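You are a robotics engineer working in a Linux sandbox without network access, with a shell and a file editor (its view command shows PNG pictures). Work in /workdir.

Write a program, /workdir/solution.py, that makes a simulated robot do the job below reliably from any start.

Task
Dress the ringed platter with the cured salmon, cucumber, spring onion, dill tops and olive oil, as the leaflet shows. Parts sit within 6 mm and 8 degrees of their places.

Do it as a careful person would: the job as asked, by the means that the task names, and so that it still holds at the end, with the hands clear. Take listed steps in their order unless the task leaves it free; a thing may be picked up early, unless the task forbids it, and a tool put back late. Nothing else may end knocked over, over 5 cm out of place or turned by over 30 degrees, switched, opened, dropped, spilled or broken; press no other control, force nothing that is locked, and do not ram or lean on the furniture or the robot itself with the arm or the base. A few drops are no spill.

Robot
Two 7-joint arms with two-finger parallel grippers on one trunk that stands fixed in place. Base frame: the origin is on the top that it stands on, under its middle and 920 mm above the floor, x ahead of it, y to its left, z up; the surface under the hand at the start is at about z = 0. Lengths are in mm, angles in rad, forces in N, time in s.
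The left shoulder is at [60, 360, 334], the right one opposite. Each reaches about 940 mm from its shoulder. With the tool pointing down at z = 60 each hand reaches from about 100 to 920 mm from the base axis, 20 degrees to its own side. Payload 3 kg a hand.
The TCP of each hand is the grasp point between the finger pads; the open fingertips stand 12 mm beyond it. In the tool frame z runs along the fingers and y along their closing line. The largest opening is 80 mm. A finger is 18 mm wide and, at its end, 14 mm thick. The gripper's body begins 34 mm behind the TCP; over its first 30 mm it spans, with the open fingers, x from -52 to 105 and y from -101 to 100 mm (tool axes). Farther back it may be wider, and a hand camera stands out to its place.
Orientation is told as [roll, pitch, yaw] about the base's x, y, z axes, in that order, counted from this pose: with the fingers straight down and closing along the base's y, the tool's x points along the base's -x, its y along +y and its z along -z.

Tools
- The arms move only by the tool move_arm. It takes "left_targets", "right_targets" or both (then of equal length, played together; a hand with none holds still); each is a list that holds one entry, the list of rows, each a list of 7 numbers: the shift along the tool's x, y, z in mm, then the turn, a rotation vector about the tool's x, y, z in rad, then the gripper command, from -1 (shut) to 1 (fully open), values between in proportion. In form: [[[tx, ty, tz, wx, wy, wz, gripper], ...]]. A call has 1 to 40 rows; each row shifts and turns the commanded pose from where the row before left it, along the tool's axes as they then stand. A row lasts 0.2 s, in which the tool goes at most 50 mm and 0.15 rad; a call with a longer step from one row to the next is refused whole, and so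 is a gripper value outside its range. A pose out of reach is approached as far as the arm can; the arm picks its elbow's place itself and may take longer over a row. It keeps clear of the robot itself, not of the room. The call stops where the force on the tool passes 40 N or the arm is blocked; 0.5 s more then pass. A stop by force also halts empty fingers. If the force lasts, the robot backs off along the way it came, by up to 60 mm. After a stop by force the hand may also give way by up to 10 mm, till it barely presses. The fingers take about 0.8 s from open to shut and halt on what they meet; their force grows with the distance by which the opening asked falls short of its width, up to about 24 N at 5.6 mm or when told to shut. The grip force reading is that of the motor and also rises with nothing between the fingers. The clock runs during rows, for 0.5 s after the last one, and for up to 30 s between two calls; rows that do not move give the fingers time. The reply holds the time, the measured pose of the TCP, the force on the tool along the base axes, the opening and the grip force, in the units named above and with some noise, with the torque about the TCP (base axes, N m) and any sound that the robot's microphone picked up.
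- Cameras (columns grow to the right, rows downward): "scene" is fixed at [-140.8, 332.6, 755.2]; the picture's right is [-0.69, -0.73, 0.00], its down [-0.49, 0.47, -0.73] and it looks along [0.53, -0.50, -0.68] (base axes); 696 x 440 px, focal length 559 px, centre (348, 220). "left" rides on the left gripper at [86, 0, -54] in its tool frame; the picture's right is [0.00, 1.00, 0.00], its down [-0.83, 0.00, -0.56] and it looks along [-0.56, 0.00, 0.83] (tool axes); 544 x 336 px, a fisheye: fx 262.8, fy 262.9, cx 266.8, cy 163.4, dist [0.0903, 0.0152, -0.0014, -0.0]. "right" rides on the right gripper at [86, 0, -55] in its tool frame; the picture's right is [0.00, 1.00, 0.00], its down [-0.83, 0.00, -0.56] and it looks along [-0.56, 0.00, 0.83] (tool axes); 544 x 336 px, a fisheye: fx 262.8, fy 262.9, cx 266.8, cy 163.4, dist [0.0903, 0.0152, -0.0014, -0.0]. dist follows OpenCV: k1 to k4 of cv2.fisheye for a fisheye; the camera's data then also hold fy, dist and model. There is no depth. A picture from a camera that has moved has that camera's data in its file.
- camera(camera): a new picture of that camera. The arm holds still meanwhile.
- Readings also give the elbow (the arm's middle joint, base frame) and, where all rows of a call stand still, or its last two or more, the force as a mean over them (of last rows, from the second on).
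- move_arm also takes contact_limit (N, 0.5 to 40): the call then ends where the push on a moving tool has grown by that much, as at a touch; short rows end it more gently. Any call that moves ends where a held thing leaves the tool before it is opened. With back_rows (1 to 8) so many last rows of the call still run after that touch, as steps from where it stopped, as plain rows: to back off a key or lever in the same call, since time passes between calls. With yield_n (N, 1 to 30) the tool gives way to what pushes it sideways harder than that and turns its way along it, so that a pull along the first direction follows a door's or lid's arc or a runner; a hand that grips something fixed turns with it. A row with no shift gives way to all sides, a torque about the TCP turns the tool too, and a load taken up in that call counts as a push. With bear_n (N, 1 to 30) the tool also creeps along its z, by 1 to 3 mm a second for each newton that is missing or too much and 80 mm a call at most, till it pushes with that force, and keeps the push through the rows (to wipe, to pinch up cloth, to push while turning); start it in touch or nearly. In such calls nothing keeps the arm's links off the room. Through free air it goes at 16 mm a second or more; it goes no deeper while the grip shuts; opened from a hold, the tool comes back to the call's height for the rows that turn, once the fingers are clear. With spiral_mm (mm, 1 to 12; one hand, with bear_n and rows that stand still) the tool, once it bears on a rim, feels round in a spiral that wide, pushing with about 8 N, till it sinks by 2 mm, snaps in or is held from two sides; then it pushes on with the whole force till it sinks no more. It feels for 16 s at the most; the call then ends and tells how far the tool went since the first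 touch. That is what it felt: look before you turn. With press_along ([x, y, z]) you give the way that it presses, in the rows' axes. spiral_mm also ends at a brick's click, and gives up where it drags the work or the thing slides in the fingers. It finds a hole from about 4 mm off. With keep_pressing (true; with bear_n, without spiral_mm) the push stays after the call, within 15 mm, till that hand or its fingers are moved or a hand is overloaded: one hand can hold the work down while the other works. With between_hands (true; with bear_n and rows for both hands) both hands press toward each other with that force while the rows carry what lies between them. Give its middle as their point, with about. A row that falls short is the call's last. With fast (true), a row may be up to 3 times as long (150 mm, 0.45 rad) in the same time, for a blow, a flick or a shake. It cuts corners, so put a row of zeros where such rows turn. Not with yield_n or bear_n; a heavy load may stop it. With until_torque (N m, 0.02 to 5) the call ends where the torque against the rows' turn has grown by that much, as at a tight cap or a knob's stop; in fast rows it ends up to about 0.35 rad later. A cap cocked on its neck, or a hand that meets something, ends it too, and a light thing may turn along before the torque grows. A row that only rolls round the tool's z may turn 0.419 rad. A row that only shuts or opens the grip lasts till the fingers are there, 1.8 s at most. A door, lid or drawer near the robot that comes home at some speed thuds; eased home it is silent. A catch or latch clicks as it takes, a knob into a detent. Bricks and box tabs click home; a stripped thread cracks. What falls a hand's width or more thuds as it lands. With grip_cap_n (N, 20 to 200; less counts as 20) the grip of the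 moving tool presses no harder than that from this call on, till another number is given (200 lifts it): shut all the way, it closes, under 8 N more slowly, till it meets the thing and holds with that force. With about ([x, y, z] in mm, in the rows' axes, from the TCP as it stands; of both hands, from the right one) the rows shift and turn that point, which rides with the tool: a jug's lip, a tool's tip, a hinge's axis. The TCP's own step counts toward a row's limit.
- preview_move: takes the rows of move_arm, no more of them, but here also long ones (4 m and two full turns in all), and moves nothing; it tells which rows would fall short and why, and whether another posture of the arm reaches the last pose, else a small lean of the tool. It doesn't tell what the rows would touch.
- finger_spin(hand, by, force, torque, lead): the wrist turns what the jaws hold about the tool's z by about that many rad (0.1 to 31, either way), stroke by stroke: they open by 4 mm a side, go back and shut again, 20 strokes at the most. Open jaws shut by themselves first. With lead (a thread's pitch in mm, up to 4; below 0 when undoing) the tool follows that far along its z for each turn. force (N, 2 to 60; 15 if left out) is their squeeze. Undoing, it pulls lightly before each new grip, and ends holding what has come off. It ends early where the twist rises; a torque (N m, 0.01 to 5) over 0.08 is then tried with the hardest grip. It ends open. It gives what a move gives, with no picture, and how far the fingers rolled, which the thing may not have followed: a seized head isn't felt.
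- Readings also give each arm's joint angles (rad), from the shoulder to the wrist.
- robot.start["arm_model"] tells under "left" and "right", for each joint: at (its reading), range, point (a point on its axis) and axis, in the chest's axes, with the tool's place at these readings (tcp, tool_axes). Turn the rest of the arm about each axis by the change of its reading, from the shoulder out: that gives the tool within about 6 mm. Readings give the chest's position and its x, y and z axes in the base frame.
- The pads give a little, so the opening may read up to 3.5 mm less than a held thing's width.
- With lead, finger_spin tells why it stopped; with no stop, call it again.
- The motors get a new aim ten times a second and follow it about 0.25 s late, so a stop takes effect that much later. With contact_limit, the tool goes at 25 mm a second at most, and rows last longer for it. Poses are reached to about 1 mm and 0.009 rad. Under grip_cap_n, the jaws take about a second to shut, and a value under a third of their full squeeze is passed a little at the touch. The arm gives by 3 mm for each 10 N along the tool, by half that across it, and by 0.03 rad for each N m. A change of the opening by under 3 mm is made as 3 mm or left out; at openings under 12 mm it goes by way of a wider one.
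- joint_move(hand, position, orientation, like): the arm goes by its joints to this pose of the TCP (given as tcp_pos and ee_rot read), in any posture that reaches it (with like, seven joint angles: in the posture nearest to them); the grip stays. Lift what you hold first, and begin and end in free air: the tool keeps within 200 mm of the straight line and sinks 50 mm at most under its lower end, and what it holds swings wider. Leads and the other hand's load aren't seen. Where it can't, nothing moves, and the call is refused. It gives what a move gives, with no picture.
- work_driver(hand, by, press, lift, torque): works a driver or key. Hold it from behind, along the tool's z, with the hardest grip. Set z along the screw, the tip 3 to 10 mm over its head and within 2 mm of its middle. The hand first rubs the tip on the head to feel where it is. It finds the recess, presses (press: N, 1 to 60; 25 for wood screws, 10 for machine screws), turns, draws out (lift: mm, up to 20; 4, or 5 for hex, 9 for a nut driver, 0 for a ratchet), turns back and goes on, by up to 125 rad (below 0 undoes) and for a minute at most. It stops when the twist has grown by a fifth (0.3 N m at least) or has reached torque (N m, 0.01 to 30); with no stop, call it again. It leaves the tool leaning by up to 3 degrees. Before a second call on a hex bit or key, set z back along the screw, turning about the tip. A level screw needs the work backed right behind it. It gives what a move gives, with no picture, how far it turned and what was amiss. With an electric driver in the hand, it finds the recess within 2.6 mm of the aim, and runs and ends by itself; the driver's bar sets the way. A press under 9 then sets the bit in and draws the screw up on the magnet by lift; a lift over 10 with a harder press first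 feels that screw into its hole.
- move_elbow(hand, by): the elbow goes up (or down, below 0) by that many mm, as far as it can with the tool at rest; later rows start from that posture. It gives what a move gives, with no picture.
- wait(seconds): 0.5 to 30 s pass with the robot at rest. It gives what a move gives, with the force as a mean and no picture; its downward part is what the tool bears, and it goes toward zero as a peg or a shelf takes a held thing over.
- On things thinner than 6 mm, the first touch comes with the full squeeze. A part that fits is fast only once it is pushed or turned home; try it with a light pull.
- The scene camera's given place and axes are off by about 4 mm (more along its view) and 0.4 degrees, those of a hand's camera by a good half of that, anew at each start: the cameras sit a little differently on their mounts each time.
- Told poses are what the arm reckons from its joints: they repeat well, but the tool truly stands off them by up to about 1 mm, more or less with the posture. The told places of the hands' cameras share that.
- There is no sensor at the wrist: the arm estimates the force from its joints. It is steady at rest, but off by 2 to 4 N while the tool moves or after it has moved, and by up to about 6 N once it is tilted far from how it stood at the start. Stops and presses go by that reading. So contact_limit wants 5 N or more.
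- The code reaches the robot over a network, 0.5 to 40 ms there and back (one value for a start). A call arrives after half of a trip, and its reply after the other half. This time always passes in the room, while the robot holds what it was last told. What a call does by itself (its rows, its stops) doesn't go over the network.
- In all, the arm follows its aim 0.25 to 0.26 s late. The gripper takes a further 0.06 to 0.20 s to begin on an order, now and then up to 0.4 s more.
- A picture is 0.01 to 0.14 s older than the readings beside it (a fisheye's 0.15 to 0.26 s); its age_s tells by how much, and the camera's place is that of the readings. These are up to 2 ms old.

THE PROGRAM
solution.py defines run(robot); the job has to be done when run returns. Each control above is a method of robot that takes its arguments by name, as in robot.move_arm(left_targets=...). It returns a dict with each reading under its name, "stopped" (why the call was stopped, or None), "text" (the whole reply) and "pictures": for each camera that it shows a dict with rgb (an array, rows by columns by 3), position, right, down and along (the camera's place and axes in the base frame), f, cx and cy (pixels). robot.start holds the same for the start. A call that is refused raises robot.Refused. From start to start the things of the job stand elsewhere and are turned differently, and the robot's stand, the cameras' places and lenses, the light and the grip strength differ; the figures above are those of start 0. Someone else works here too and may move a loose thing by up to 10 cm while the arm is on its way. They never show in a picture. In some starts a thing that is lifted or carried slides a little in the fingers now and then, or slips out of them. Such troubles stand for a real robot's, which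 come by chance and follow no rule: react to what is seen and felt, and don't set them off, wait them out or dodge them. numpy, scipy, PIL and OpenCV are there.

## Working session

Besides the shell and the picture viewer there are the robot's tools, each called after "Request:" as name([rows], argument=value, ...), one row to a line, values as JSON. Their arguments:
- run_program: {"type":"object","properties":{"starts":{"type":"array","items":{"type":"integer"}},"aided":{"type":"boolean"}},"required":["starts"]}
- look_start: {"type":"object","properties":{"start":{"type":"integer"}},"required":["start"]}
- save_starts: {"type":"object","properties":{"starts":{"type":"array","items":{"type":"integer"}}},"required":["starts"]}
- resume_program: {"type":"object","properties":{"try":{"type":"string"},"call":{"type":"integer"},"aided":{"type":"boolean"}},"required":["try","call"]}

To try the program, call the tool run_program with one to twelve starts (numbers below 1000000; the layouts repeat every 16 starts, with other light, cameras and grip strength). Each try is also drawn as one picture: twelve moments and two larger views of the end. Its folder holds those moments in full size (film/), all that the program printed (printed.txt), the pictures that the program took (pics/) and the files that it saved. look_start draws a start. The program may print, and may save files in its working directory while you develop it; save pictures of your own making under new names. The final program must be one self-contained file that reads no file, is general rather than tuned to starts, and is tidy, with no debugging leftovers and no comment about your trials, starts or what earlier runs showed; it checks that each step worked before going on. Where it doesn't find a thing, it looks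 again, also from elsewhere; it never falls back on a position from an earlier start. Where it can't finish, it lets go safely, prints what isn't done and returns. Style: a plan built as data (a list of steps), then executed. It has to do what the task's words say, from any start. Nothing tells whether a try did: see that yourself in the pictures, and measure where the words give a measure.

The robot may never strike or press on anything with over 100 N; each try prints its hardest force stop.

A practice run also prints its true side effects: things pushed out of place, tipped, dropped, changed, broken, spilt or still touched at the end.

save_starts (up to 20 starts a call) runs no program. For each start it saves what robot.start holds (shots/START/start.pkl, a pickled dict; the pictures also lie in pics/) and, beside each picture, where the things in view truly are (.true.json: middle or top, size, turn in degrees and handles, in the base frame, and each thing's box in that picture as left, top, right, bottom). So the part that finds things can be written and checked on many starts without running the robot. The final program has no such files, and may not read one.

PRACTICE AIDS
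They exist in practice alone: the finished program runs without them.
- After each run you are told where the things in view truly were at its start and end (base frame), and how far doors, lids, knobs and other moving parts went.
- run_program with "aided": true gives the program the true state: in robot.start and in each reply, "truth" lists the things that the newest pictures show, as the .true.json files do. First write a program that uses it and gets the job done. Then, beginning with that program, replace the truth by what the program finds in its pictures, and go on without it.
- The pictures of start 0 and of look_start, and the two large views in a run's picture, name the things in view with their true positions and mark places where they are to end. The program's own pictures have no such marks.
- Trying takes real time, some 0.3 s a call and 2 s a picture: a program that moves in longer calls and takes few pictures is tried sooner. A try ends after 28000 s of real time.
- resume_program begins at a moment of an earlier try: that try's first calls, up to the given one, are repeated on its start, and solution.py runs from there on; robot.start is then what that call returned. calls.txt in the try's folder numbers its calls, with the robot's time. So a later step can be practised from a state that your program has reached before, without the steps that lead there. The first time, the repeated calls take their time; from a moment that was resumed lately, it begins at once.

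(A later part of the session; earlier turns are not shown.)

```bash
cd /workdir/dev; ls -la . src; wc -l src/*.py; cat src/00_head.py src/10_geom.py src/20_chain.py src/30_scene.py
```

```text
.:
total 180
drwxr-xr-x 3 agent agent  4096 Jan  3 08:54 .
drwxr-xr-x 8 agent agent  4096 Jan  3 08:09 ..
-rw-r--r-- 1 agent agent  1817 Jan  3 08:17 base.py
-rw-r--r-- 1 agent agent  1398 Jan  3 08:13 cam.py
-rw-r--r-- 1 agent agent  3618 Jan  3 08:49 data.py
-rw-r--r-- 1 agent agent  1209 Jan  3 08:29 fake.py
-rw-r--r-- 1 agent agent  1384 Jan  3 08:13 kin0.py
-rw-r--r-- 1 agent agent  1851 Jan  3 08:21 kin1.py
-rw-r--r-- 1 agent agent 76573 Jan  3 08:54 lib.py
-rwxr-xr-x 1 agent agent   216 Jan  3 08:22 mk.sh
-rw-r--r-- 1 agent agent   628 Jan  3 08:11 mont.py
-rw-r--r-- 1 agent agent   412 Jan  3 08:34 show.py
drwxr-xr-x 2 agent agent  4096 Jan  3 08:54 src
-rw-r--r-- 1 agent agent  1053 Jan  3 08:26 t1.py
-rw-r--r-- 1 agent agent  2600 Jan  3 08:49 t10.py
-rw-r--r-- 1 agent agent  2304 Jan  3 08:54 t11.py
-rw-r--r-- 1 agent agent   482 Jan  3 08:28 t2.py
-rw-r--r-- 1 agent agent   902 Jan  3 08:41 t3.py
-rw-r--r-- 1 agent agent  2045 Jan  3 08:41 t4.py
-rw-r--r-- 1 agent agent   640 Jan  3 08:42 t5.py
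-rw-r--r-- 1 agent agent   798 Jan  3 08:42 t6.py
-rw-r--r-- 1 agent agent  1035 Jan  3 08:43 t7.py
-rw-r--r-- 1 agent agent   450 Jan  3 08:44 t8.py
-rw-r--r-- 1 agent agent   661 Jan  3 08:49 t9.py
-rw-r--r-- 1 agent agent  2892 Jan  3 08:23 x_cal.py
-rw-r--r-- 1 agent agent  3178 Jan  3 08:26 x_cal2.py
-rw-r--r-- 1 agent agent  2397 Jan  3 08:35 x_collect.py

src:
total 100
drwxr-xr-x 2 agent agent  4096 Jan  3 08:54 .
drwxr-xr-x 3 agent agent  4096 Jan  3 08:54 ..
-rw-r--r-- 1 agent agent   731 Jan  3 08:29 00_head.py
-rw-r--r-- 1 agent agent  3309 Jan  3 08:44 10_geom.py
-rw-r--r-- 1 agent agent  7864 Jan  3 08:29 20_chain.py
-rw-r--r-- 1 agent agent  8375 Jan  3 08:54 30_scene.py
-rw-r--r-- 1 agent agent  6092 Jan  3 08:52 40_view.py
-rw-r--r-- 1 agent agent  7721 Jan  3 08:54 50_counter.py
-rw-r--r-- 1 agent agent  7312 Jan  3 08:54 52_fit.py
-rw-r--r-- 1 agent agent 10771 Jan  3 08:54 54_detect.py
-rw-r--r-- 1 agent agent 14402 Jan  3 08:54 60_arm.py
-rw-r--r-- 1 agent agent  9978 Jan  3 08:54 70_grasp.py
   23 src/00_head.py
   99 src/10_geom.py
  148 src/20_chain.py
  189 src/30_scene.py
  136 src/40_view.py
  155 src/50_counter.py
  135 src/52_fit.py
  224 src/54_detect.py
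  280 src/60_arm.py
  201 src/70_grasp.py
 1590 total
"""Dress the ringed platter as its leaflet shows.

The hand cameras map the counter and measure each part; a model of the arms and of the counter
chooses the hand, the grasp and the way. Lengths are in mm, angles in rad, poses are 4 x 4
matrices in the base frame.
"""
from collections import namedtuple
from dataclasses import dataclass, field, replace

import cv2
import numpy as np
from scipy import ndimage
from scipy.optimize import least_squares
from scipy.sparse.csgraph import dijkstra
from scipy.spatial.transform import Rotation

UP = np.array([0.0, 0.0, 1.0])
DOWNWARD = np.diag([-1.0, 1.0, -1.0])
DEG = np.pi / 180


class Setback(Exception):
    """A step did not work out; it may be tried again from a fresh look."""
# ---------------------------------------------------------------- geometry


def norm(v):
    return np.linalg.norm(v, axis=-1)


def unit(v):
    v = np.asarray(v, float)
    return v / np.maximum(norm(v), 1e-9)[..., None]


def angle_between(a, b):
    return np.arccos(np.clip(np.sum(unit(a) * unit(b), axis=-1), -1, 1))


def heading(angle):
    angle = np.asarray(angle, float)
    return np.stack([np.cos(angle), np.sin(angle), np.zeros_like(angle)], -1)


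def circle(radius, height, count):
    return radius * heading(np.arange(count) * 2 * np.pi / count) + height * UP


def turn(axis, angle):
    """Rotation matrices about one unit axis, for an angle or an array of angles."""
    k = np.cross(np.eye(3), axis)
    angle = np.asarray(angle, float)[..., None, None]
    return np.eye(3) + np.sin(angle) * k + (1 - np.cos(angle)) * (k @ k)


def swing(a, b):
    """The least rotation that takes direction a to direction b."""
    axis = np.cross(a, b)
    if norm(axis) < 1e-6:
        axis = np.cross(a, np.eye(3)[np.argmin(np.abs(a))])
    return turn(unit(axis), angle_between(a, b))


def attitude(yaw, lean):
    """The tool's axes: pointing down, then leaning so that its camera rises, then turned."""
    return turn(UP, yaw) @ DOWNWARD @ turn(np.eye(3)[1], lean)


def pose(position=(0, 0, 0), rotation=np.eye(3)):
    position, rotation = np.asarray(position, float), np.asarray(rotation, float)
    result = np.zeros(np.broadcast_shapes(position.shape[:-1], rotation.shape[:-2]) + (4, 4))
    result[..., :3, :3], result[..., :3, 3], result[..., 3, 3] = rotation, position, 1
    return result


def inverse(frames):
    back = np.swapaxes(frames[..., :3, :3], -1, -2)
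    return pose(-(back @ frames[..., :3, 3:])[..., 0], back)


def shifted(frames, by):
    return pose(frames[..., :3, 3] + by, frames[..., :3, :3])


def carried(frames, points):
    """Points (n, 3), given in a frame or in each of many, as points of the base frame."""
    return points @ np.swapaxes(frames[..., :3, :3], -1, -2) + frames[..., None, :3, 3]


def rotation_vector(matrix):
    return Rotation.from_matrix(matrix).as_rotvec()


def rotation_matrix(vector):
    return Rotation.from_rotvec(vector).as_matrix()


def beads(capsules):
    """Balls (x, y, z, radius) that fill capsules given as (from, to, radius)."""
    rows = []
    for a, b, radius in capsules:
        count = 2 + int(norm(np.subtract(b, a)) / max(0.7 * radius, 4))
        rows += [(*point, radius) for point in np.linspace(a, b, count)]
    return np.array(rows)


def prism_distance(sideways, upward):
    """Signed distance from a prism, from the signed distances across it and along it."""
    outside = np.hypot(np.maximum(sideways, 0), np.maximum(upward, 0))
    return outside + np.minimum(np.maximum(sideways, upward), 0)


def rectangle_distance(points, sides):
    return prism_distance(np.abs(points[..., 0]) - sides[0] / 2,
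                          np.abs(points[..., 1]) - sides[1] / 2)


def ball_gap(a, radii_a, b, radii_b):
    """The least gap between two sets of balls; a holds one set for each posture."""
    square = (a * a).sum(-1)[..., None] + (b * b).sum(-1)[..., None, :]
    square = square - 2 * a @ np.swapaxes(b, -1, -2)
    return ((np.sqrt(np.maximum(square, 0)) - radii_b).min(-1) - radii_a).min(-1)
# ---------------------------------------------------------------- the robot's body

STRETCHED = np.array([0, 0, 0, 0, 0, np.pi, 0])

# Capsules of each link of the right arm, stretched upward, measured from its shoulder.
LINK_CAPSULES = [
    [((0, 0, -334), (0, 0, -260), 72), ((-95, 40, -334), (-95, -40, -334), 60),
     ((-45, 38, -300), (-45, -38, -300), 55)],
    [((0, 0, -220), (0, 0, -150), 58), ((0, 0, -150), (0, -70, 0), 57),
     ((0, -82, 0), (0, 0, 0), 58)],
    [((0, 0, 0), (0, 82, 0), 58), ((0, 70, 0), (0, 0, 150), 57)],
    [((0, 0, 190), (0, 0, 245), 57), ((0, 0, 245), (82, 60, 316), 56)],
    [((82, 0, 316), (82, -62, 316), 55), ((82, -60, 316), (0, 0, 395), 55)],
    [((0, 0, 400), (0, 0, 480), 57), ((0, 30, 510), (0, 85, 600), 38),
     ((0, 85, 600), (0, 90, 680), 38), ((0, 80, 700), (0, 0, 700), 50)],
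    [((0, 0, 700), (88, 0, 700), 48), ((88, 0, 738), (88, 0, 670), 46)],
    [((88, 0, 660), (88, 0, 620), 45)],
]
# Capsules of the right hand in its tool frame: body, wrist handle, camera, bracket, cable.
HAND_CAPSULES = [
    ((0, -78, -56), (0, 78, -56), 26), ((0, -78, -84), (0, 78, -84), 28),
    ((0, -25, -122), (0, -62, -122), 27), ((88, -6, -58), (88, 6, -58), 19),
    ((30, 0, -104), (76, 0, -72), 16), ((-37, 0, -50), (-37, 0, -100), 16),
]
# Sections of a finger: z in the tool frame, half its width, its thickness.
FINGER_SECTIONS = [(12, 9, 14), (5, 9, 15), (-3, 9, 16), (-11, 10, 22), (-20, 10, 27),
                   (-30, 10, 28)]
MAST = beads([((-85, 0, 0), (-95, 0, 1000), 48), ((-60, 0, 120), (40, 0, 120), 52),
              ((0, 0, 0), (0, 0, 60), 60)])


def finger_points(gap):
    return np.array([(x * half, side * (gap / 2 + y * thick), z)
                     for z, half, thick in FINGER_SECTIONS for side in (-1, 1)
                     for x in (-1, 0, 1) for y in (0, 0.5, 1)])


class Chain:
    """Kinematics and bulk of one arm. Methods take many postures or poses at once."""

    def __init__(self, model, chest):
        self.low, self.high = np.array(model["range"]).T
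        self.axes, self.points = unit(model["axis"]), np.array(model["point"]) + chest
        self.rest = np.array(model["at"])
        axes = Rotation.from_matrix(np.array(model["tool_axes"]).T).as_matrix()
        links = self.links(STRETCHED)
        self.axes = (links[:7, :3, :3] @ self.axes[..., None])[..., 0].round()
        self.points = carried(links[:7], self.points[:, None])[:, 0]
        self.tool = links[7] @ pose(np.array(model["tcp"]) + chest, axes)
        self.rest = STRETCHED
        self.signs = self.axes.sum(1)
        self.shoulder = self.points[0]
        mirror = np.array([1, -np.sign(self.shoulder[1]), 1, 1])
        groups = [beads(group) * mirror + [*self.shoulder, 0] for group in LINK_CAPSULES]
        self.hand = beads(HAND_CAPSULES) * mirror
        fingers = [((0, -26, 2), (0, 26, 2), 13), ((0, -40, -20), (0, 40, -20), 14)]
        hand = beads(HAND_CAPSULES + fingers) * mirror
        groups.append(np.c_[carried(self.tool, hand[:, :3]), hand[:, 3]])
        self.groups = groups
        self.owner = np.concatenate([[k] * len(group) for k, group in enumerate(groups)])
        self.radii = np.concatenate(groups)[:, 3]

    def joint(self, k, angle):
        rotation = turn(self.axes[k], angle - self.rest[k])
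        return pose(self.points[k] - rotation @ self.points[k], rotation)

    def links(self, q):
        frames = [np.broadcast_to(np.eye(4), q.shape[:-1] + (4, 4))]
        for k in range(7):
            frames.append(frames[-1] @ self.joint(k, q[..., k]))
        return np.stack(frames, -3)

    def tool_pose(self, q):
        return self.links(q)[..., 7, :, :] @ self.tool

    def balls(self, q):
        links = self.links(q)
        return np.concatenate([carried(links[..., min(k, 7), :, :], group[:, :3])
                               for k, group in enumerate(self.groups)], -2)

    def leeway(self, q):
        """How far the joint nearest to an end of its range is from it."""
        return np.minimum(q - self.low, self.high - q).min(-1)

    def own_gap(self, balls):
        """The least gap between links of this arm that can meet."""
        gaps = []
        for near, far in ((self.owner <= 2, self.owner >= 5), (self.owner == 5, self.owner == 8)):
            gaps.append(ball_gap(balls[..., near, :], self.radii[near],
                                 balls[..., far, :], self.radii[far]))
        return np.minimum(gaps[0], gaps[1] + 15)

    def postures(self, targets):
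        """All postures that reach each target, for a range of the last joint's angle.

        Returns the postures and, for each, the number of its target.
        """
        shoulder, elbow, wrist = self.shoulder, self.points[3], self.points[4]
        q7 = np.linspace(self.low[6] + 0.1, self.high[6] - 0.1, 72)
        link6 = targets[:, None] @ inverse(self.tool) @ inverse(self.joint(6, q7))
        seen = carried(inverse(link6), shoulder[None])[..., 0, :] - wrist
        upper, lower = shoulder - elbow, wrist - elbow
        cosine = (upper @ upper + lower @ lower - norm(seen) ** 2) / (2 * norm(upper) * norm(lower))
        q4 = 2 * np.pi - angle_between(upper, lower) - np.arccos(np.clip(cosine, -1, 1))
        wanted = carried(self.joint(3, -q4), shoulder[None])[..., 0, :] - wrist
        ratio = wanted[..., 2] / np.maximum(np.hypot(seen[..., 0], seen[..., 2]), 1e-9)
        reached = (np.abs(cosine) < 0.985) & (np.abs(ratio) < 1)
        found = []
        for bend in (-1, 1):
            a6 = bend * np.arccos(np.clip(ratio, -1, 1)) - np.arctan2(seen[..., 0], seen[..., 2])
            r6 = turn(self.axes[5], a6)
            bent = (r6 @ seen[..., None])[..., 0]
            a5 = np.arctan2(wanted[..., 1], wanted[..., 0]) - np.arctan2(bent[..., 1], bent[..., 0])
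            r = link6[..., :3, :3] @ np.swapaxes(turn(self.axes[3], q4) @ turn(UP, a5) @ r6, -1, -2)
            for way in (-1, 1):
                found.append(np.stack([
                    self.signs[0] * np.arctan2(way * r[..., 1, 2], way * r[..., 0, 2]),
                    way * np.arccos(np.clip(r[..., 2, 2], -1, 1)),
                    self.signs[2] * np.arctan2(way * r[..., 2, 1], -way * r[..., 2, 0]),
                    q4, self.signs[4] * a5, a6 + np.pi, q7 + 0 * q4], -1))
        middle = (self.low + self.high) / 2
        q = (np.stack(found, 2) - middle + np.pi) % (2 * np.pi) - np.pi + middle
        valid = reached[..., None] & (self.leeway(q) > 0.04)
        return q[valid], np.nonzero(valid)[0]

    def follow(self, q, shift, steps):
        """The postures on a straight move of the tool, by the least motion of the joints.

        Returns them as (n, steps + 1, 7), and whether each move stays within reach.
        """
        start = self.tool_pose(q)
        track, good = [q], np.ones(len(q), bool)
        for k in range(1, steps + 1):
            aim = shifted(start, shift * k / steps)
            for _ in range(3):
                links = self.links(q)
                tool = links[:, 7] @ self.tool
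                axes = (links[:, :7, :3, :3] @ self.axes[..., None])[..., 0]
                arms = tool[:, None, :3, 3] - carried(links[:, :7], self.points[:, None])[:, :, 0]
                columns = np.concatenate([np.cross(axes, arms) / 1000, axes], -1)
                twist = np.cross(tool[:, :3, :3], aim[:, :3, :3], axis=1).sum(-1) / 2
                error = np.concatenate([(aim - tool)[:, :3, 3] / 1000, twist], -1)
                square = np.swapaxes(columns, 1, 2) @ columns + 1e-5 * np.eye(6)
                q = q + (columns @ np.linalg.solve(square, error[..., None]))[..., 0]
            rate = np.abs(q - track[-1]).max(-1) * steps / np.maximum(norm(shift), 1)
            good &= (norm(error) < 1e-3) & (self.leeway(q) > 0.04) & (rate < 0.014)
            track.append(q)
        return np.stack(track, 1), good
# ---------------------------------------------------------------- the things on the counter


@dataclass(frozen=True)
class Kind:
    """A kind of part. All are round; heights run along the axis from the lower end."""
    name: str
    colour: str
    bulk: tuple       # cylinders (from, to, radius) that enclose it
    outline: tuple    # circles (height, radius) that span what the cameras measure
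    handle: tuple     # the heights between which the pads may hold it
    width: float      # the opening at which the pads touch it
    squeeze: float    # the grip force that holds it unharmed, N
    stiffness: float  # grip force for each mm that the opening falls short of the width
    rim: tuple = ()   # height, radius and width of a bright band on its top
    crown: tuple = ()  # circles that span its leaves

    @property
    def height(self):
        return self.bulk[-1][1]

    @property
    def radius(self):
        return self.bulk[-1][2]

    @property
    def slender(self):
        return len(self.bulk) > 1


OIL = Kind("olive oil dish", "yellow", ((0, 27, 24.5),), ((17, 21.0), (27, 21.8)),
           (10, 27), 48.0, 14.0, 3.0, rim=(27, 23.2, 2.0))
CUP = Kind("cucumber cup", "green", ((0, 26, 23),), ((0, 22.8), (25.7, 22.8)),
           (8, 26), 46.0, 6.0, 3.5, rim=(25.7, 20.0, 6.0))
CURL = Kind("cucumber curl", "green", ((0, 27, 22.5),), ((0, 21.5), (25, 21.5)),
            (8, 25), 44.5, 6.0, 3.5)
SALMON = Kind("salmon roll", "red", ((0, 30, 14),), ((0, 13.2), (27, 13.4)),
              (3, 28), 27.5, 5.5, 1.8)
ONION = Kind("spring onion brush", "green", ((0, 48, 6.5), (48, 64, 9)), ((0, 5.6), (41, 5.4)),
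             (38, 58), 12.8, 8.0, 3.0, crown=((41, 5.4), (60, 8)))
DILL = Kind("dill top", "green", ((0, 40, 2.5), (40, 52, 9), (52, 72, 15)), ((0, 2.0), (38, 2.0)),
            (52, 66), 33.5, 4.5, 4.0, crown=((38, 2), (58, 13), (67, 10)))


@dataclass(eq=False)
class Part:
    kind: Kind
    foot: np.ndarray
    axis: np.ndarray
    seated: bool = False     # it is in its place on the platter
    inspected: bool = False  # it has been looked at from close by

    def at(self, height):
        return self.foot + self.axis * height

    @property
    def middle(self):
        return self.at(self.kind.height / 2)

    @property
    def tilt(self):
        return angle_between(self.axis, UP)

    @property
    def frame(self):
        return pose(self.foot, swing(UP, self.axis))

    def moved(self, frame):
        return Part(self.kind, carried(frame, self.foot[None])[0], frame[:3, :3] @ self.axis)

    def balls(self):
        return beads([(self.at(a + min(r, b - a) / 2), self.at(b - min(r, b - a) / 2), r)
                      for a, b, r in self.kind.bulk])

    def distance(self, points):
        height = (points - self.foot) @ self.axis
        across = norm(points - self.foot - height[..., None] * self.axis)
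        return np.min([prism_distance(across - r, np.abs(height - (a + b) / 2) - (b - a) / 2)
                       for a, b, r in self.kind.bulk], 0)


PLATTER_RADIUS, PLATTER_RIM, PLATTER_FLOOR = 115.3, 14.0, 9.0
RING_CIRCLE, RING_RADIUS, RING_TOP = 68.0, 29.0, 12.0
BOARD_TOP, PLATE_TOP = 8.0, 28.0
RACK_SIZE, RACK_FLOOR = np.array([200.0, 44.0, 22.0]), 5.0
RACK_HOLES = np.arange(-80, 81, 32)
LEAFLET_SIZE = np.array([193.0, 420.0, 265.0])
WORK_WIDTH = 400.0
MAP_CORNER, MAP_CELL, MAP_SHAPE = np.array([60.0, -780.0]), 3.0, (250, 440)


def map_points(height):
    cells = MAP_CORNER + MAP_CELL * np.stack(np.indices(MAP_SHAPE), -1)
    return np.dstack([cells, np.full(MAP_SHAPE, float(height))])


def map_lookup(grid, points):
    index = np.moveaxis((points[..., :2] - MAP_CORNER) / MAP_CELL, -1, 0)
    return ndimage.map_coordinates(grid, index, order=1, mode="nearest")


@dataclass
class Scene:
    """What is known of the counter."""
    platter: np.ndarray = None   # frame under its middle, x toward the ring nearest the leaflet
    platter_radius: float = PLATTER_RADIUS
    leaflet: np.ndarray = None   # frame at the middle of its lower edge, x toward its back
    rack: np.ndarray = None      # frame under its middle, x along it
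    boards: np.ndarray = None    # map of the signed distance from the cutting boards
    bare: np.ndarray = None      # map of how far the bare counter extends round each cell
    columns: list = field(default_factory=list)
    plates: list = field(default_factory=list)
    parts: list = field(default_factory=list)

    def discs(self):
        return [(self.platter[:2, 3], PLATTER_RADIUS, PLATTER_RIM)] + self.plates

    def in_work_area(self, points):
        return np.abs(points[..., 1] - self.platter[1, 3] - 40) < WORK_WIDTH

    def support(self, points):
        """The height of the surface under each point."""
        height = np.where(map_lookup(self.boards, points) < 0, BOARD_TOP, 0.0)
        on_platter = norm(points[..., :2] - self.platter[:2, 3]) < PLATTER_RADIUS
        return np.where(on_platter, PLATTER_FLOOR, height)

    def leaflet_distance(self, points):
        x, y, z = np.moveaxis(carried(inverse(self.leaflet), points), -1, 0)
        depth, width, height = LEAFLET_SIZE
        off_face = (z * depth - x * height) / np.hypot(depth, height)
        return prism_distance(np.abs(y) - width / 2, np.maximum(off_face, z - height))

    def leaflet_outline(self):
        corners = LEAFLET_SIZE * np.array([(0, -0.5, 0), (0, 0.5, 0), (1, 0.5, 1), (1, -0.5, 1)])
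        sides = np.linspace(corners, np.roll(corners, -1, 0), 20, axis=1)
        return carried(self.leaflet, sides.reshape(-1, 3))

    def rack_distance(self, points):
        if self.rack is None:
            return np.full(points.shape[:-1], np.inf)
        across = rectangle_distance(carried(inverse(self.rack), points), RACK_SIZE)
        return prism_distance(across, points[..., 2] - RACK_SIZE[2])

    def column_distance(self, points):
        """Distance of each point from the columns that carry the robot's shoulders."""
        across = np.min([norm(points[..., :2] - column) for column in self.columns], 0)
        z = points[..., 2]
        return prism_distance(across - np.interp(z, (90, 150), (72, 58)), z - 390)

    def may_hold_part(self, points):
        return self.in_work_area(points) & (self.leaflet_distance(points) > 8)

    def has_room_for(self, part):
        """Whether the part can be where it seems to be: in no other, and above the counter."""
        upper = part.at(0.75 * part.kind.height)[None]
        return (min(part.foot[2], upper[0, 2]) > -5
                and all(other.distance(upper)[0] > 0 for other in self.parts if other is not part))

    def hides(self, points, eye, but=()):
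        """Whether a part, the rack or the platter's rings stand between each point and the eye."""
        steps = np.array([0, 2, 5, 9, 14, 20, 27, 35, 44, 54, 65, 77])
        line = points[:, None] + unit(eye - points)[:, None] * steps[:, None]
        hidden = (self.support(points) == PLATTER_FLOOR) & (points[:, 2] < RING_TOP + 1)
        for part in self.parts:
            if part not in but and (norm(points - part.middle) < 120).any():
                hidden |= (part.distance(line) < 1.5).any(1)
        return hidden | (self.rack_distance(line) < 1).any(1)

    def distance(self, points, but=()):
        """Signed distance of each point from everything known, except the parts in `but`."""
        z = points[..., 2]
        if self.leaflet is None:
            return z - LEAFLET_SIZE[2]
        unseen = prism_distance(WORK_WIDTH + 150 - np.abs(points[..., 1] - self.platter[1, 3]),
                                z - 290)
        result = np.minimum(self.leaflet_distance(points) - 6, unseen)
        low = points[z < 190]
        height = low[:, 2]
        gaps = [height, prism_distance(map_lookup(self.boards, low), height - BOARD_TOP)]
        gaps += [prism_distance(norm(low[:, :2] - middle) - radius, height - top)
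                 for middle, radius, top in self.discs()]
        gaps = np.min(gaps + [self.rack_distance(low)], 0)
        for part in self.parts:
            if part not in but:
                x, y, _ = part.middle
                near = np.flatnonzero((np.abs(low[:, 0] - x) < 130) & (np.abs(low[:, 1] - y) < 130))
                gaps[near] = np.minimum(gaps[near], part.distance(low[near]))
        result[z < 190] = np.minimum(result[z < 190], gaps)
        return result
```

```bash
cd /workdir/dev; cat src/40_view.py src/50_counter.py
```

```text
# ---------------------------------------------------------------- pictures


class Lens:
    """A hand camera: its fisheye, its white, and how it sits against where it is said to sit."""

    def __init__(self, picture):
        self.focal = np.array([picture["f"], picture["fy"]])
        self.centre = np.array([picture["cx"], picture["cy"]])
        self.terms = [*picture["dist"][::-1], 1.0]
        self.correction = np.eye(4)
        self.white = None

    def project(self, points):
        across = np.maximum(np.hypot(points[..., 0], points[..., 1]), 1e-9)
        angle = np.minimum(np.arctan2(across, points[..., 2]), 1.8)
        bent = angle * np.polyval(self.terms, angle * angle)
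        return points[..., :2] * (bent / across)[..., None] * self.focal + self.centre


def camera_pose(picture):
    axes = np.array([picture["right"], picture["down"], picture["along"]]).T
    return pose(picture["position"], Rotation.from_matrix(axes).as_matrix())


def sample(image, spots):
    """The image's values at pixel places (..., 2)."""
    if image.ndim == 3:
        return np.stack([sample(image[..., k], spots) for k in range(3)], -1)
    return ndimage.map_coordinates(image, [spots[..., 1], spots[..., 0]], np.float32, order=1,
                                   mode="nearest")


def ramp(value, low, high):
    return np.clip((value - low) / (high - low), 0, 1)


def between(value, low, high, soft):
    return ramp(np.minimum(value - low, high - value), -soft, soft)


# Tests on red, green and blue, which are scaled so that the platter has 100 of each.
COLOURS = {
    "green": lambda r, g, b: ramp((1.15 * g - r - 0.15 * b - 0.6) / (g + 4), 0.02, 0.1) * (b < g),
    "red": lambda r, g, b: ramp((r - 1.55 * g) / (r + 5), 0.02, 0.16),
    "yellow": lambda r, g, b: between(r / (g + 0.5), 1.0, 1.3, 0.04)
    * ramp((b + 3) / (g + 0.5), 0.42, 0.28),
    "wood": lambda r, g, b: between(r / (g + 0.5), 1.14, 1.5, 0.04)
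    * between(b / (g + 0.5), 0.35, 0.9, 0.05) * ramp(g, 16, 26),
    "pale": lambda r, g, b: between(b / (r + 0.5), 0.75, 1.35, 0.06) * ramp(g, 25, 40),
    "white": lambda r, g, b: between(b / (r + 0.5), 0.8, 1.3, 0.06) * ramp(g, 40, 55),
    "blue": lambda r, g, b: ramp(b / (g + 3), 1.2, 1.6),
    "dark": lambda r, g, b: ramp(np.maximum(r, b), 32, 22),
}


class View:
    """One picture of a hand camera, with the places where the robot itself is in the way."""

    def __init__(self, picture, lens, tool, gap, bodies):
        self.rgb, self.lens = np.asarray(picture["rgb"]), lens
        self.told = camera_pose(picture)
        self.masks = {}
        self.clear_depth = np.full(self.rgb.shape[:2], 5000, np.float32)
        hand = [finger_points(gap)[side * finger_points(gap + 1)[:, 1] > 0] for side in (-1, 1)]
        hand += [np.array([(x, y + d, z) for x in (-20, 24) for d in (0, 20) for z in (-34, -50)])
                 for y in range(-100, 100, 20)]
        for ball in sorted(bodies, key=lambda ball: -norm(ball[:3] - self.eye)):
            sight = ball[:3] - self.eye
            if angle_between(sight, self.told[:3, 2]) < 1.3:
                self.cover(carried(pose(ball[:3], swing(UP, sight)), circle(ball[3], 0, 16)),
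                           norm(sight))
        for points in hand:
            self.cover(carried(tool, points), 0, margin=9)
        self.clear_depth[[0, 1, -2, -1]] = self.clear_depth[:, [0, 1, -2, -1]] = 0

    def cover(self, points, depth, margin=0):
        hull = cv2.convexHull(self.project(points).round().astype(np.int32))
        cv2.fillConvexPoly(self.clear_depth, hull, float(depth))
        cv2.polylines(self.clear_depth, [hull], True, float(depth), 2 * margin + 1)

    @property
    def frame(self):
        return self.told @ self.lens.correction

    @property
    def eye(self):
        return self.frame[:3, 3]

    def project(self, points):
        frame = self.frame
        return self.lens.project((points - frame[:3, 3]) @ frame[:3, :3])

    def shows(self, points, spots=None):
        """Whether each point is in the picture and not behind the robot."""
        spots = self.project(points) if spots is None else spots
        index = np.clip(spots.round().astype(int), 0, np.array(self.rgb.shape[1::-1]) - 1)
        return self.clear_depth[index[..., 1], index[..., 0]] > norm(points - self.eye)

    def unexplained(self, scene, but=()):
        """An image that is 0 where the leaflet or a known part shows, and 1 elsewhere."""
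        image = np.ones(self.rgb.shape[:2], np.uint8)
        cv2.fillPoly(image, [self.project(scene.leaflet_outline()).astype(np.int32)], 0)
        for part in set(scene.parts) - set(but):
            for low, high, radius in part.kind.bulk:
                points = np.vstack([circle(radius + 3, h, 16) for h in (low - 2, high + 3)])
                spots = self.project(carried(part.frame, points))
                if angle_between(part.middle - self.eye, self.told[:3, 2]) < 1.3:
                    cv2.fillConvexPoly(image, cv2.convexHull(spots.round().astype(np.int32)), 0)
        return image

    def pixel_size(self, point):
        return norm(point - self.eye) / self.lens.focal[0]

    def mask(self, colour):
        """How surely each pixel has the colour, from 0 to 1."""
        if colour not in self.masks:
            smooth = cv2.GaussianBlur(self.rgb.astype(np.float32), (0, 0), 0.8)
            r, g, b = np.moveaxis(smooth * (100 / self.lens.white), -1, 0)
            self.masks[colour] = COLOURS[colour](r, g, b).astype(np.float32)
        return self.masks[colour]


def consensus(views, points, image_of, prior=0.0):
    """The mean, over the views that show each point, of an image made from each view."""
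    total, weight = np.zeros(points.shape[:-1]), np.full(points.shape[:-1], prior + 1e-6)
    for view in views:
        spots = view.project(points)
        shown = view.shows(points, spots)
        total += shown * sample(image_of(view), spots)
        weight += shown
    return total / weight


def coloured(views, points, colour):
    return consensus(views, points, lambda view: view.mask(colour))
# ---------------------------------------------------------------- mapping the counter


def brightness(view):
    return view.rgb.min(-1)


def ring_pattern(views, middle):
    """How clearly six rings stand round `middle`, and the bearing of the foremost one."""
    bearings = np.arange(-30, 30, 0.5) * DEG
    centres = middle + RING_CIRCLE * heading(bearings[:, None] + np.arange(6) * np.pi / 3)
    radii = RING_RADIUS + np.array([-3.0, 0.0, 3.0])[:, None, None]
    points = centres[:, :, None, None] + circle(radii, RING_TOP, 24)
    level = np.log(consensus(views, points, brightness) + 10)
    ridge = np.clip(level[:, :, 1] - level[:, :, ::2].mean(2), -0.1, 0.1).mean((1, 2))
    return ridge.max() - np.median(ridge), bearings[np.argmax(ridge)]


def find_discs(views):
    """The middles of the pale discs that are about as large as the platter, the clearest first."""
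    level = consensus(views, map_points(PLATTER_RIM), brightness)
    pale = ramp(level / np.percentile(level, 93), 0.35, 0.6).astype(np.float32)
    radius = norm(np.stack(np.mgrid[-45:46, -45:46], -1)) * MAP_CELL
    inside, around = radius < PLATTER_RADIUS - 2, np.abs(radius - PLATTER_RADIUS - 9) < 7
    score = cv2.filter2D(pale, -1, inside / inside.sum() - around / around.sum())
    peaks = np.argwhere((score == ndimage.maximum_filter(score, 50)) & (score > 0.55))
    return [map_points(0)[i, j] for i, j in sorted(peaks, key=lambda peak: -score[tuple(peak)])]


def rim_edges(view, middle, radius, reach):
    """Where a pale disc's rim is seen: directions from its middle, pixels and pixel normals."""
    outward = circle(1.0, 0, 120)
    steps = np.linspace(-reach, reach, 61)
    points = middle + PLATTER_RIM * UP + outward[:, None] * (radius + steps)[:, None]
    spots = view.project(points)
    level = sample(brightness(view), spots)
    fall = -ndimage.gaussian_filter1d(level, 2.0, order=1) / np.percentile(level, 75)
    edge = spots[np.arange(len(spots)), fall.argmax(1)]
    good = view.shows(points, spots).all(1) & (level[:, -1] < 0.45 * level[:, 0])
    good &= fall.max(1) > 0.5 * np.percentile(fall.max(1), 75)
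    along = unit(np.roll(spots[:, 30], 1, 0) - np.roll(spots[:, 30], -1, 0))
    return outward[good], edge[good], (along[:, ::-1] * [1, -1])[good]


def fit_rim(views, middle, lenses=()):
    """Middle and radius of a pale disc. The `lenses` are calibrated on its rim as well."""
    def residuals(values, edges):
        for k, lens in enumerate(lenses):
            offset = values[3 + 6 * k:9 + 6 * k]
            lens.correction = pose(2.0 * offset[:3], rotation_matrix(0.25 * DEG * offset[3:]))
        misses = [((view.project([*values[:2], PLATTER_RIM] + values[2] * outward) - edge)
                   * normals).sum(-1) for view, (outward, edge, normals) in zip(views, edges)]
        known = [0.5 * len(lenses) * (values[2] - PLATTER_RADIUS)] * 40
        return np.concatenate(misses + [known, values[3:]])

    values = np.r_[middle[:2], PLATTER_RADIUS, np.zeros(6 * len(lenses))]
    for reach in (14, 7, 4):
        edges = [rim_edges(view, np.r_[values[:2], 0], values[2], reach) for view in views]
        if sum(len(edge[0]) for edge in edges) < 60:
            raise Setback("the rim of the platter does not show")
        values = least_squares(residuals, values, args=(edges,), loss="soft_l1").x
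    return np.r_[values[:2], 0], values[2]


def register(view, scene):
    """Shift a view so that it shows the platter's rim where it is known to be.

    Returns the shift, which is how far the hand truly stands off, or None if the rim is not there.
    """
    middle, total = scene.platter[:3, 3], np.zeros(3)
    for reach in (5, 3):
        outward, edge, normals = rim_edges(view, middle - total, scene.platter_radius, reach)
        points = middle + PLATTER_RIM * UP + scene.platter_radius * outward
        clear = ~scene.hides(points, view.eye)

        def misses(shift):
            across = ((view.project(points - shift) - edge) * normals).sum(-1)
            return np.r_[across[clear], shift]

        found = least_squares(misses, total, loss="cauchy", f_scale=0.7)
        if (np.abs(found.fun) < 1).sum() < 18:
            return None
        total = found.x
    view.told = shifted(view.told, total)
    return total


def platter_white(views, middle):
    points = middle + circle(np.array([10, 55, 68, 80])[:, None, None], PLATTER_FLOOR, 36)
    colours = [sample(view.rgb, view.project(points))[view.shows(points)] for view in views]
    return np.median(np.vstack(colours), 0)


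def rectangles(mask, least_area):
    """The rectangle round each patch of a map: its frame, x along it, and its two sides."""
    labels, _ = ndimage.label(ndimage.binary_opening(mask, np.ones((3, 3))))
    sizes = np.bincount(labels.ravel())[1:] * MAP_CELL ** 2
    for k in np.argsort(-sizes)[:(sizes > least_area).sum()]:
        cells = map_points(0)[labels == k + 1][:, :2].astype(np.float32)
        middle, (a, b), angle = cv2.minAreaRect(cells)
        yield (pose([*middle, 0], turn(UP, (angle + 90 * (a < b)) * DEG)),
               np.array([max(a, b), min(a, b)]) + MAP_CELL / 2)


def find_leaflet(views, platter):
    """The frame at the middle of the leaflet's lower edge, or None."""
    cells = map_points(3)
    pale = (coloured(views, cells, "pale") > 0.6) & (cells[..., 0] > platter[0] + 110)
    pale &= np.abs(cells[..., 1] - platter[1]) < 330
    pale = ndimage.binary_opening(pale, np.ones((5, 25)))
    columns = np.flatnonzero(pale.any(0))
    edge = cells[pale.argmax(0)[columns], columns]
    normals = heading(np.arange(-30, 30.1, 0.5) * DEG)
    depths = normals @ edge.T
    if len(edge) < 80:
        return None
    on_line = np.abs(depths - np.median(depths, 1)[:, None]) < 2.5
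    best = np.argmax(ndimage.gaussian_filter1d(on_line.mean(1), 1.5))
    if on_line[best].sum() < 70:
        return None
    ends = edge[np.abs(depths[best] - np.median(depths[best])) < 9][[0, -1]]
    return pose(ends.mean(0) * [1, 1, 0], swing(np.eye(3)[0], normals[best] + [0, 1e-5, 0]))


def find_rack(views, scene):
    """The frame of the wooden rack, or None."""
    cells = map_points(RACK_SIZE[2])
    wood = coloured(views, cells, "wood").astype(np.float32)
    window = np.stack(np.mgrid[-42:43, -42:43], -1) * MAP_CELL
    best = (0.55, None)
    for bearing in np.arange(0, 180, 1.5) * DEG:
        off = rectangle_distance(window @ turn(UP, bearing)[:2, :2], RACK_SIZE)
        inside, around = ramp(off, 1.5, -1.5), between(off, 0, 15, 1.5)
        score = cv2.filter2D(wood, -1, inside / inside.sum() - around / around.sum())
        score *= scene.in_work_area(cells)
        if score.max() > best[0]:
            place = cells[np.unravel_index(score.argmax(), score.shape)] * [1, 1, 0]
            best = (score.max(), pose(place, turn(UP, bearing)))
    return best[1]


def map_surfaces(views, scene):
    """Enter the cutting boards and the bare counter in the scene."""
    cells = map_points(BOARD_TOP)
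    free = (scene.leaflet_distance(cells) > 12) & (scene.column_distance(cells) > 45)
    for middle, radius, _ in scene.discs():
        free &= norm(cells[..., :2] - middle) > radius + 8
    scene.boards = np.full(MAP_SHAPE, 200.0)
    dark = coloured(views, cells, "dark")
    for colour in ("white", "blue"):
        for frame, sides in rectangles(free & (coloured(views, cells, colour) > dark + 0.2), 9000):
            off = rectangle_distance(carried(inverse(frame), cells), sides)
            if dark[off < -5].mean() < 0.08 and dark[np.abs(off - 10) < 5].mean() > 0.35:
                scene.boards = np.minimum(scene.boards, off)
    scene.bare = MAP_CELL * ndimage.distance_transform_edt((dark > 0.3) & (scene.boards > 0))
```

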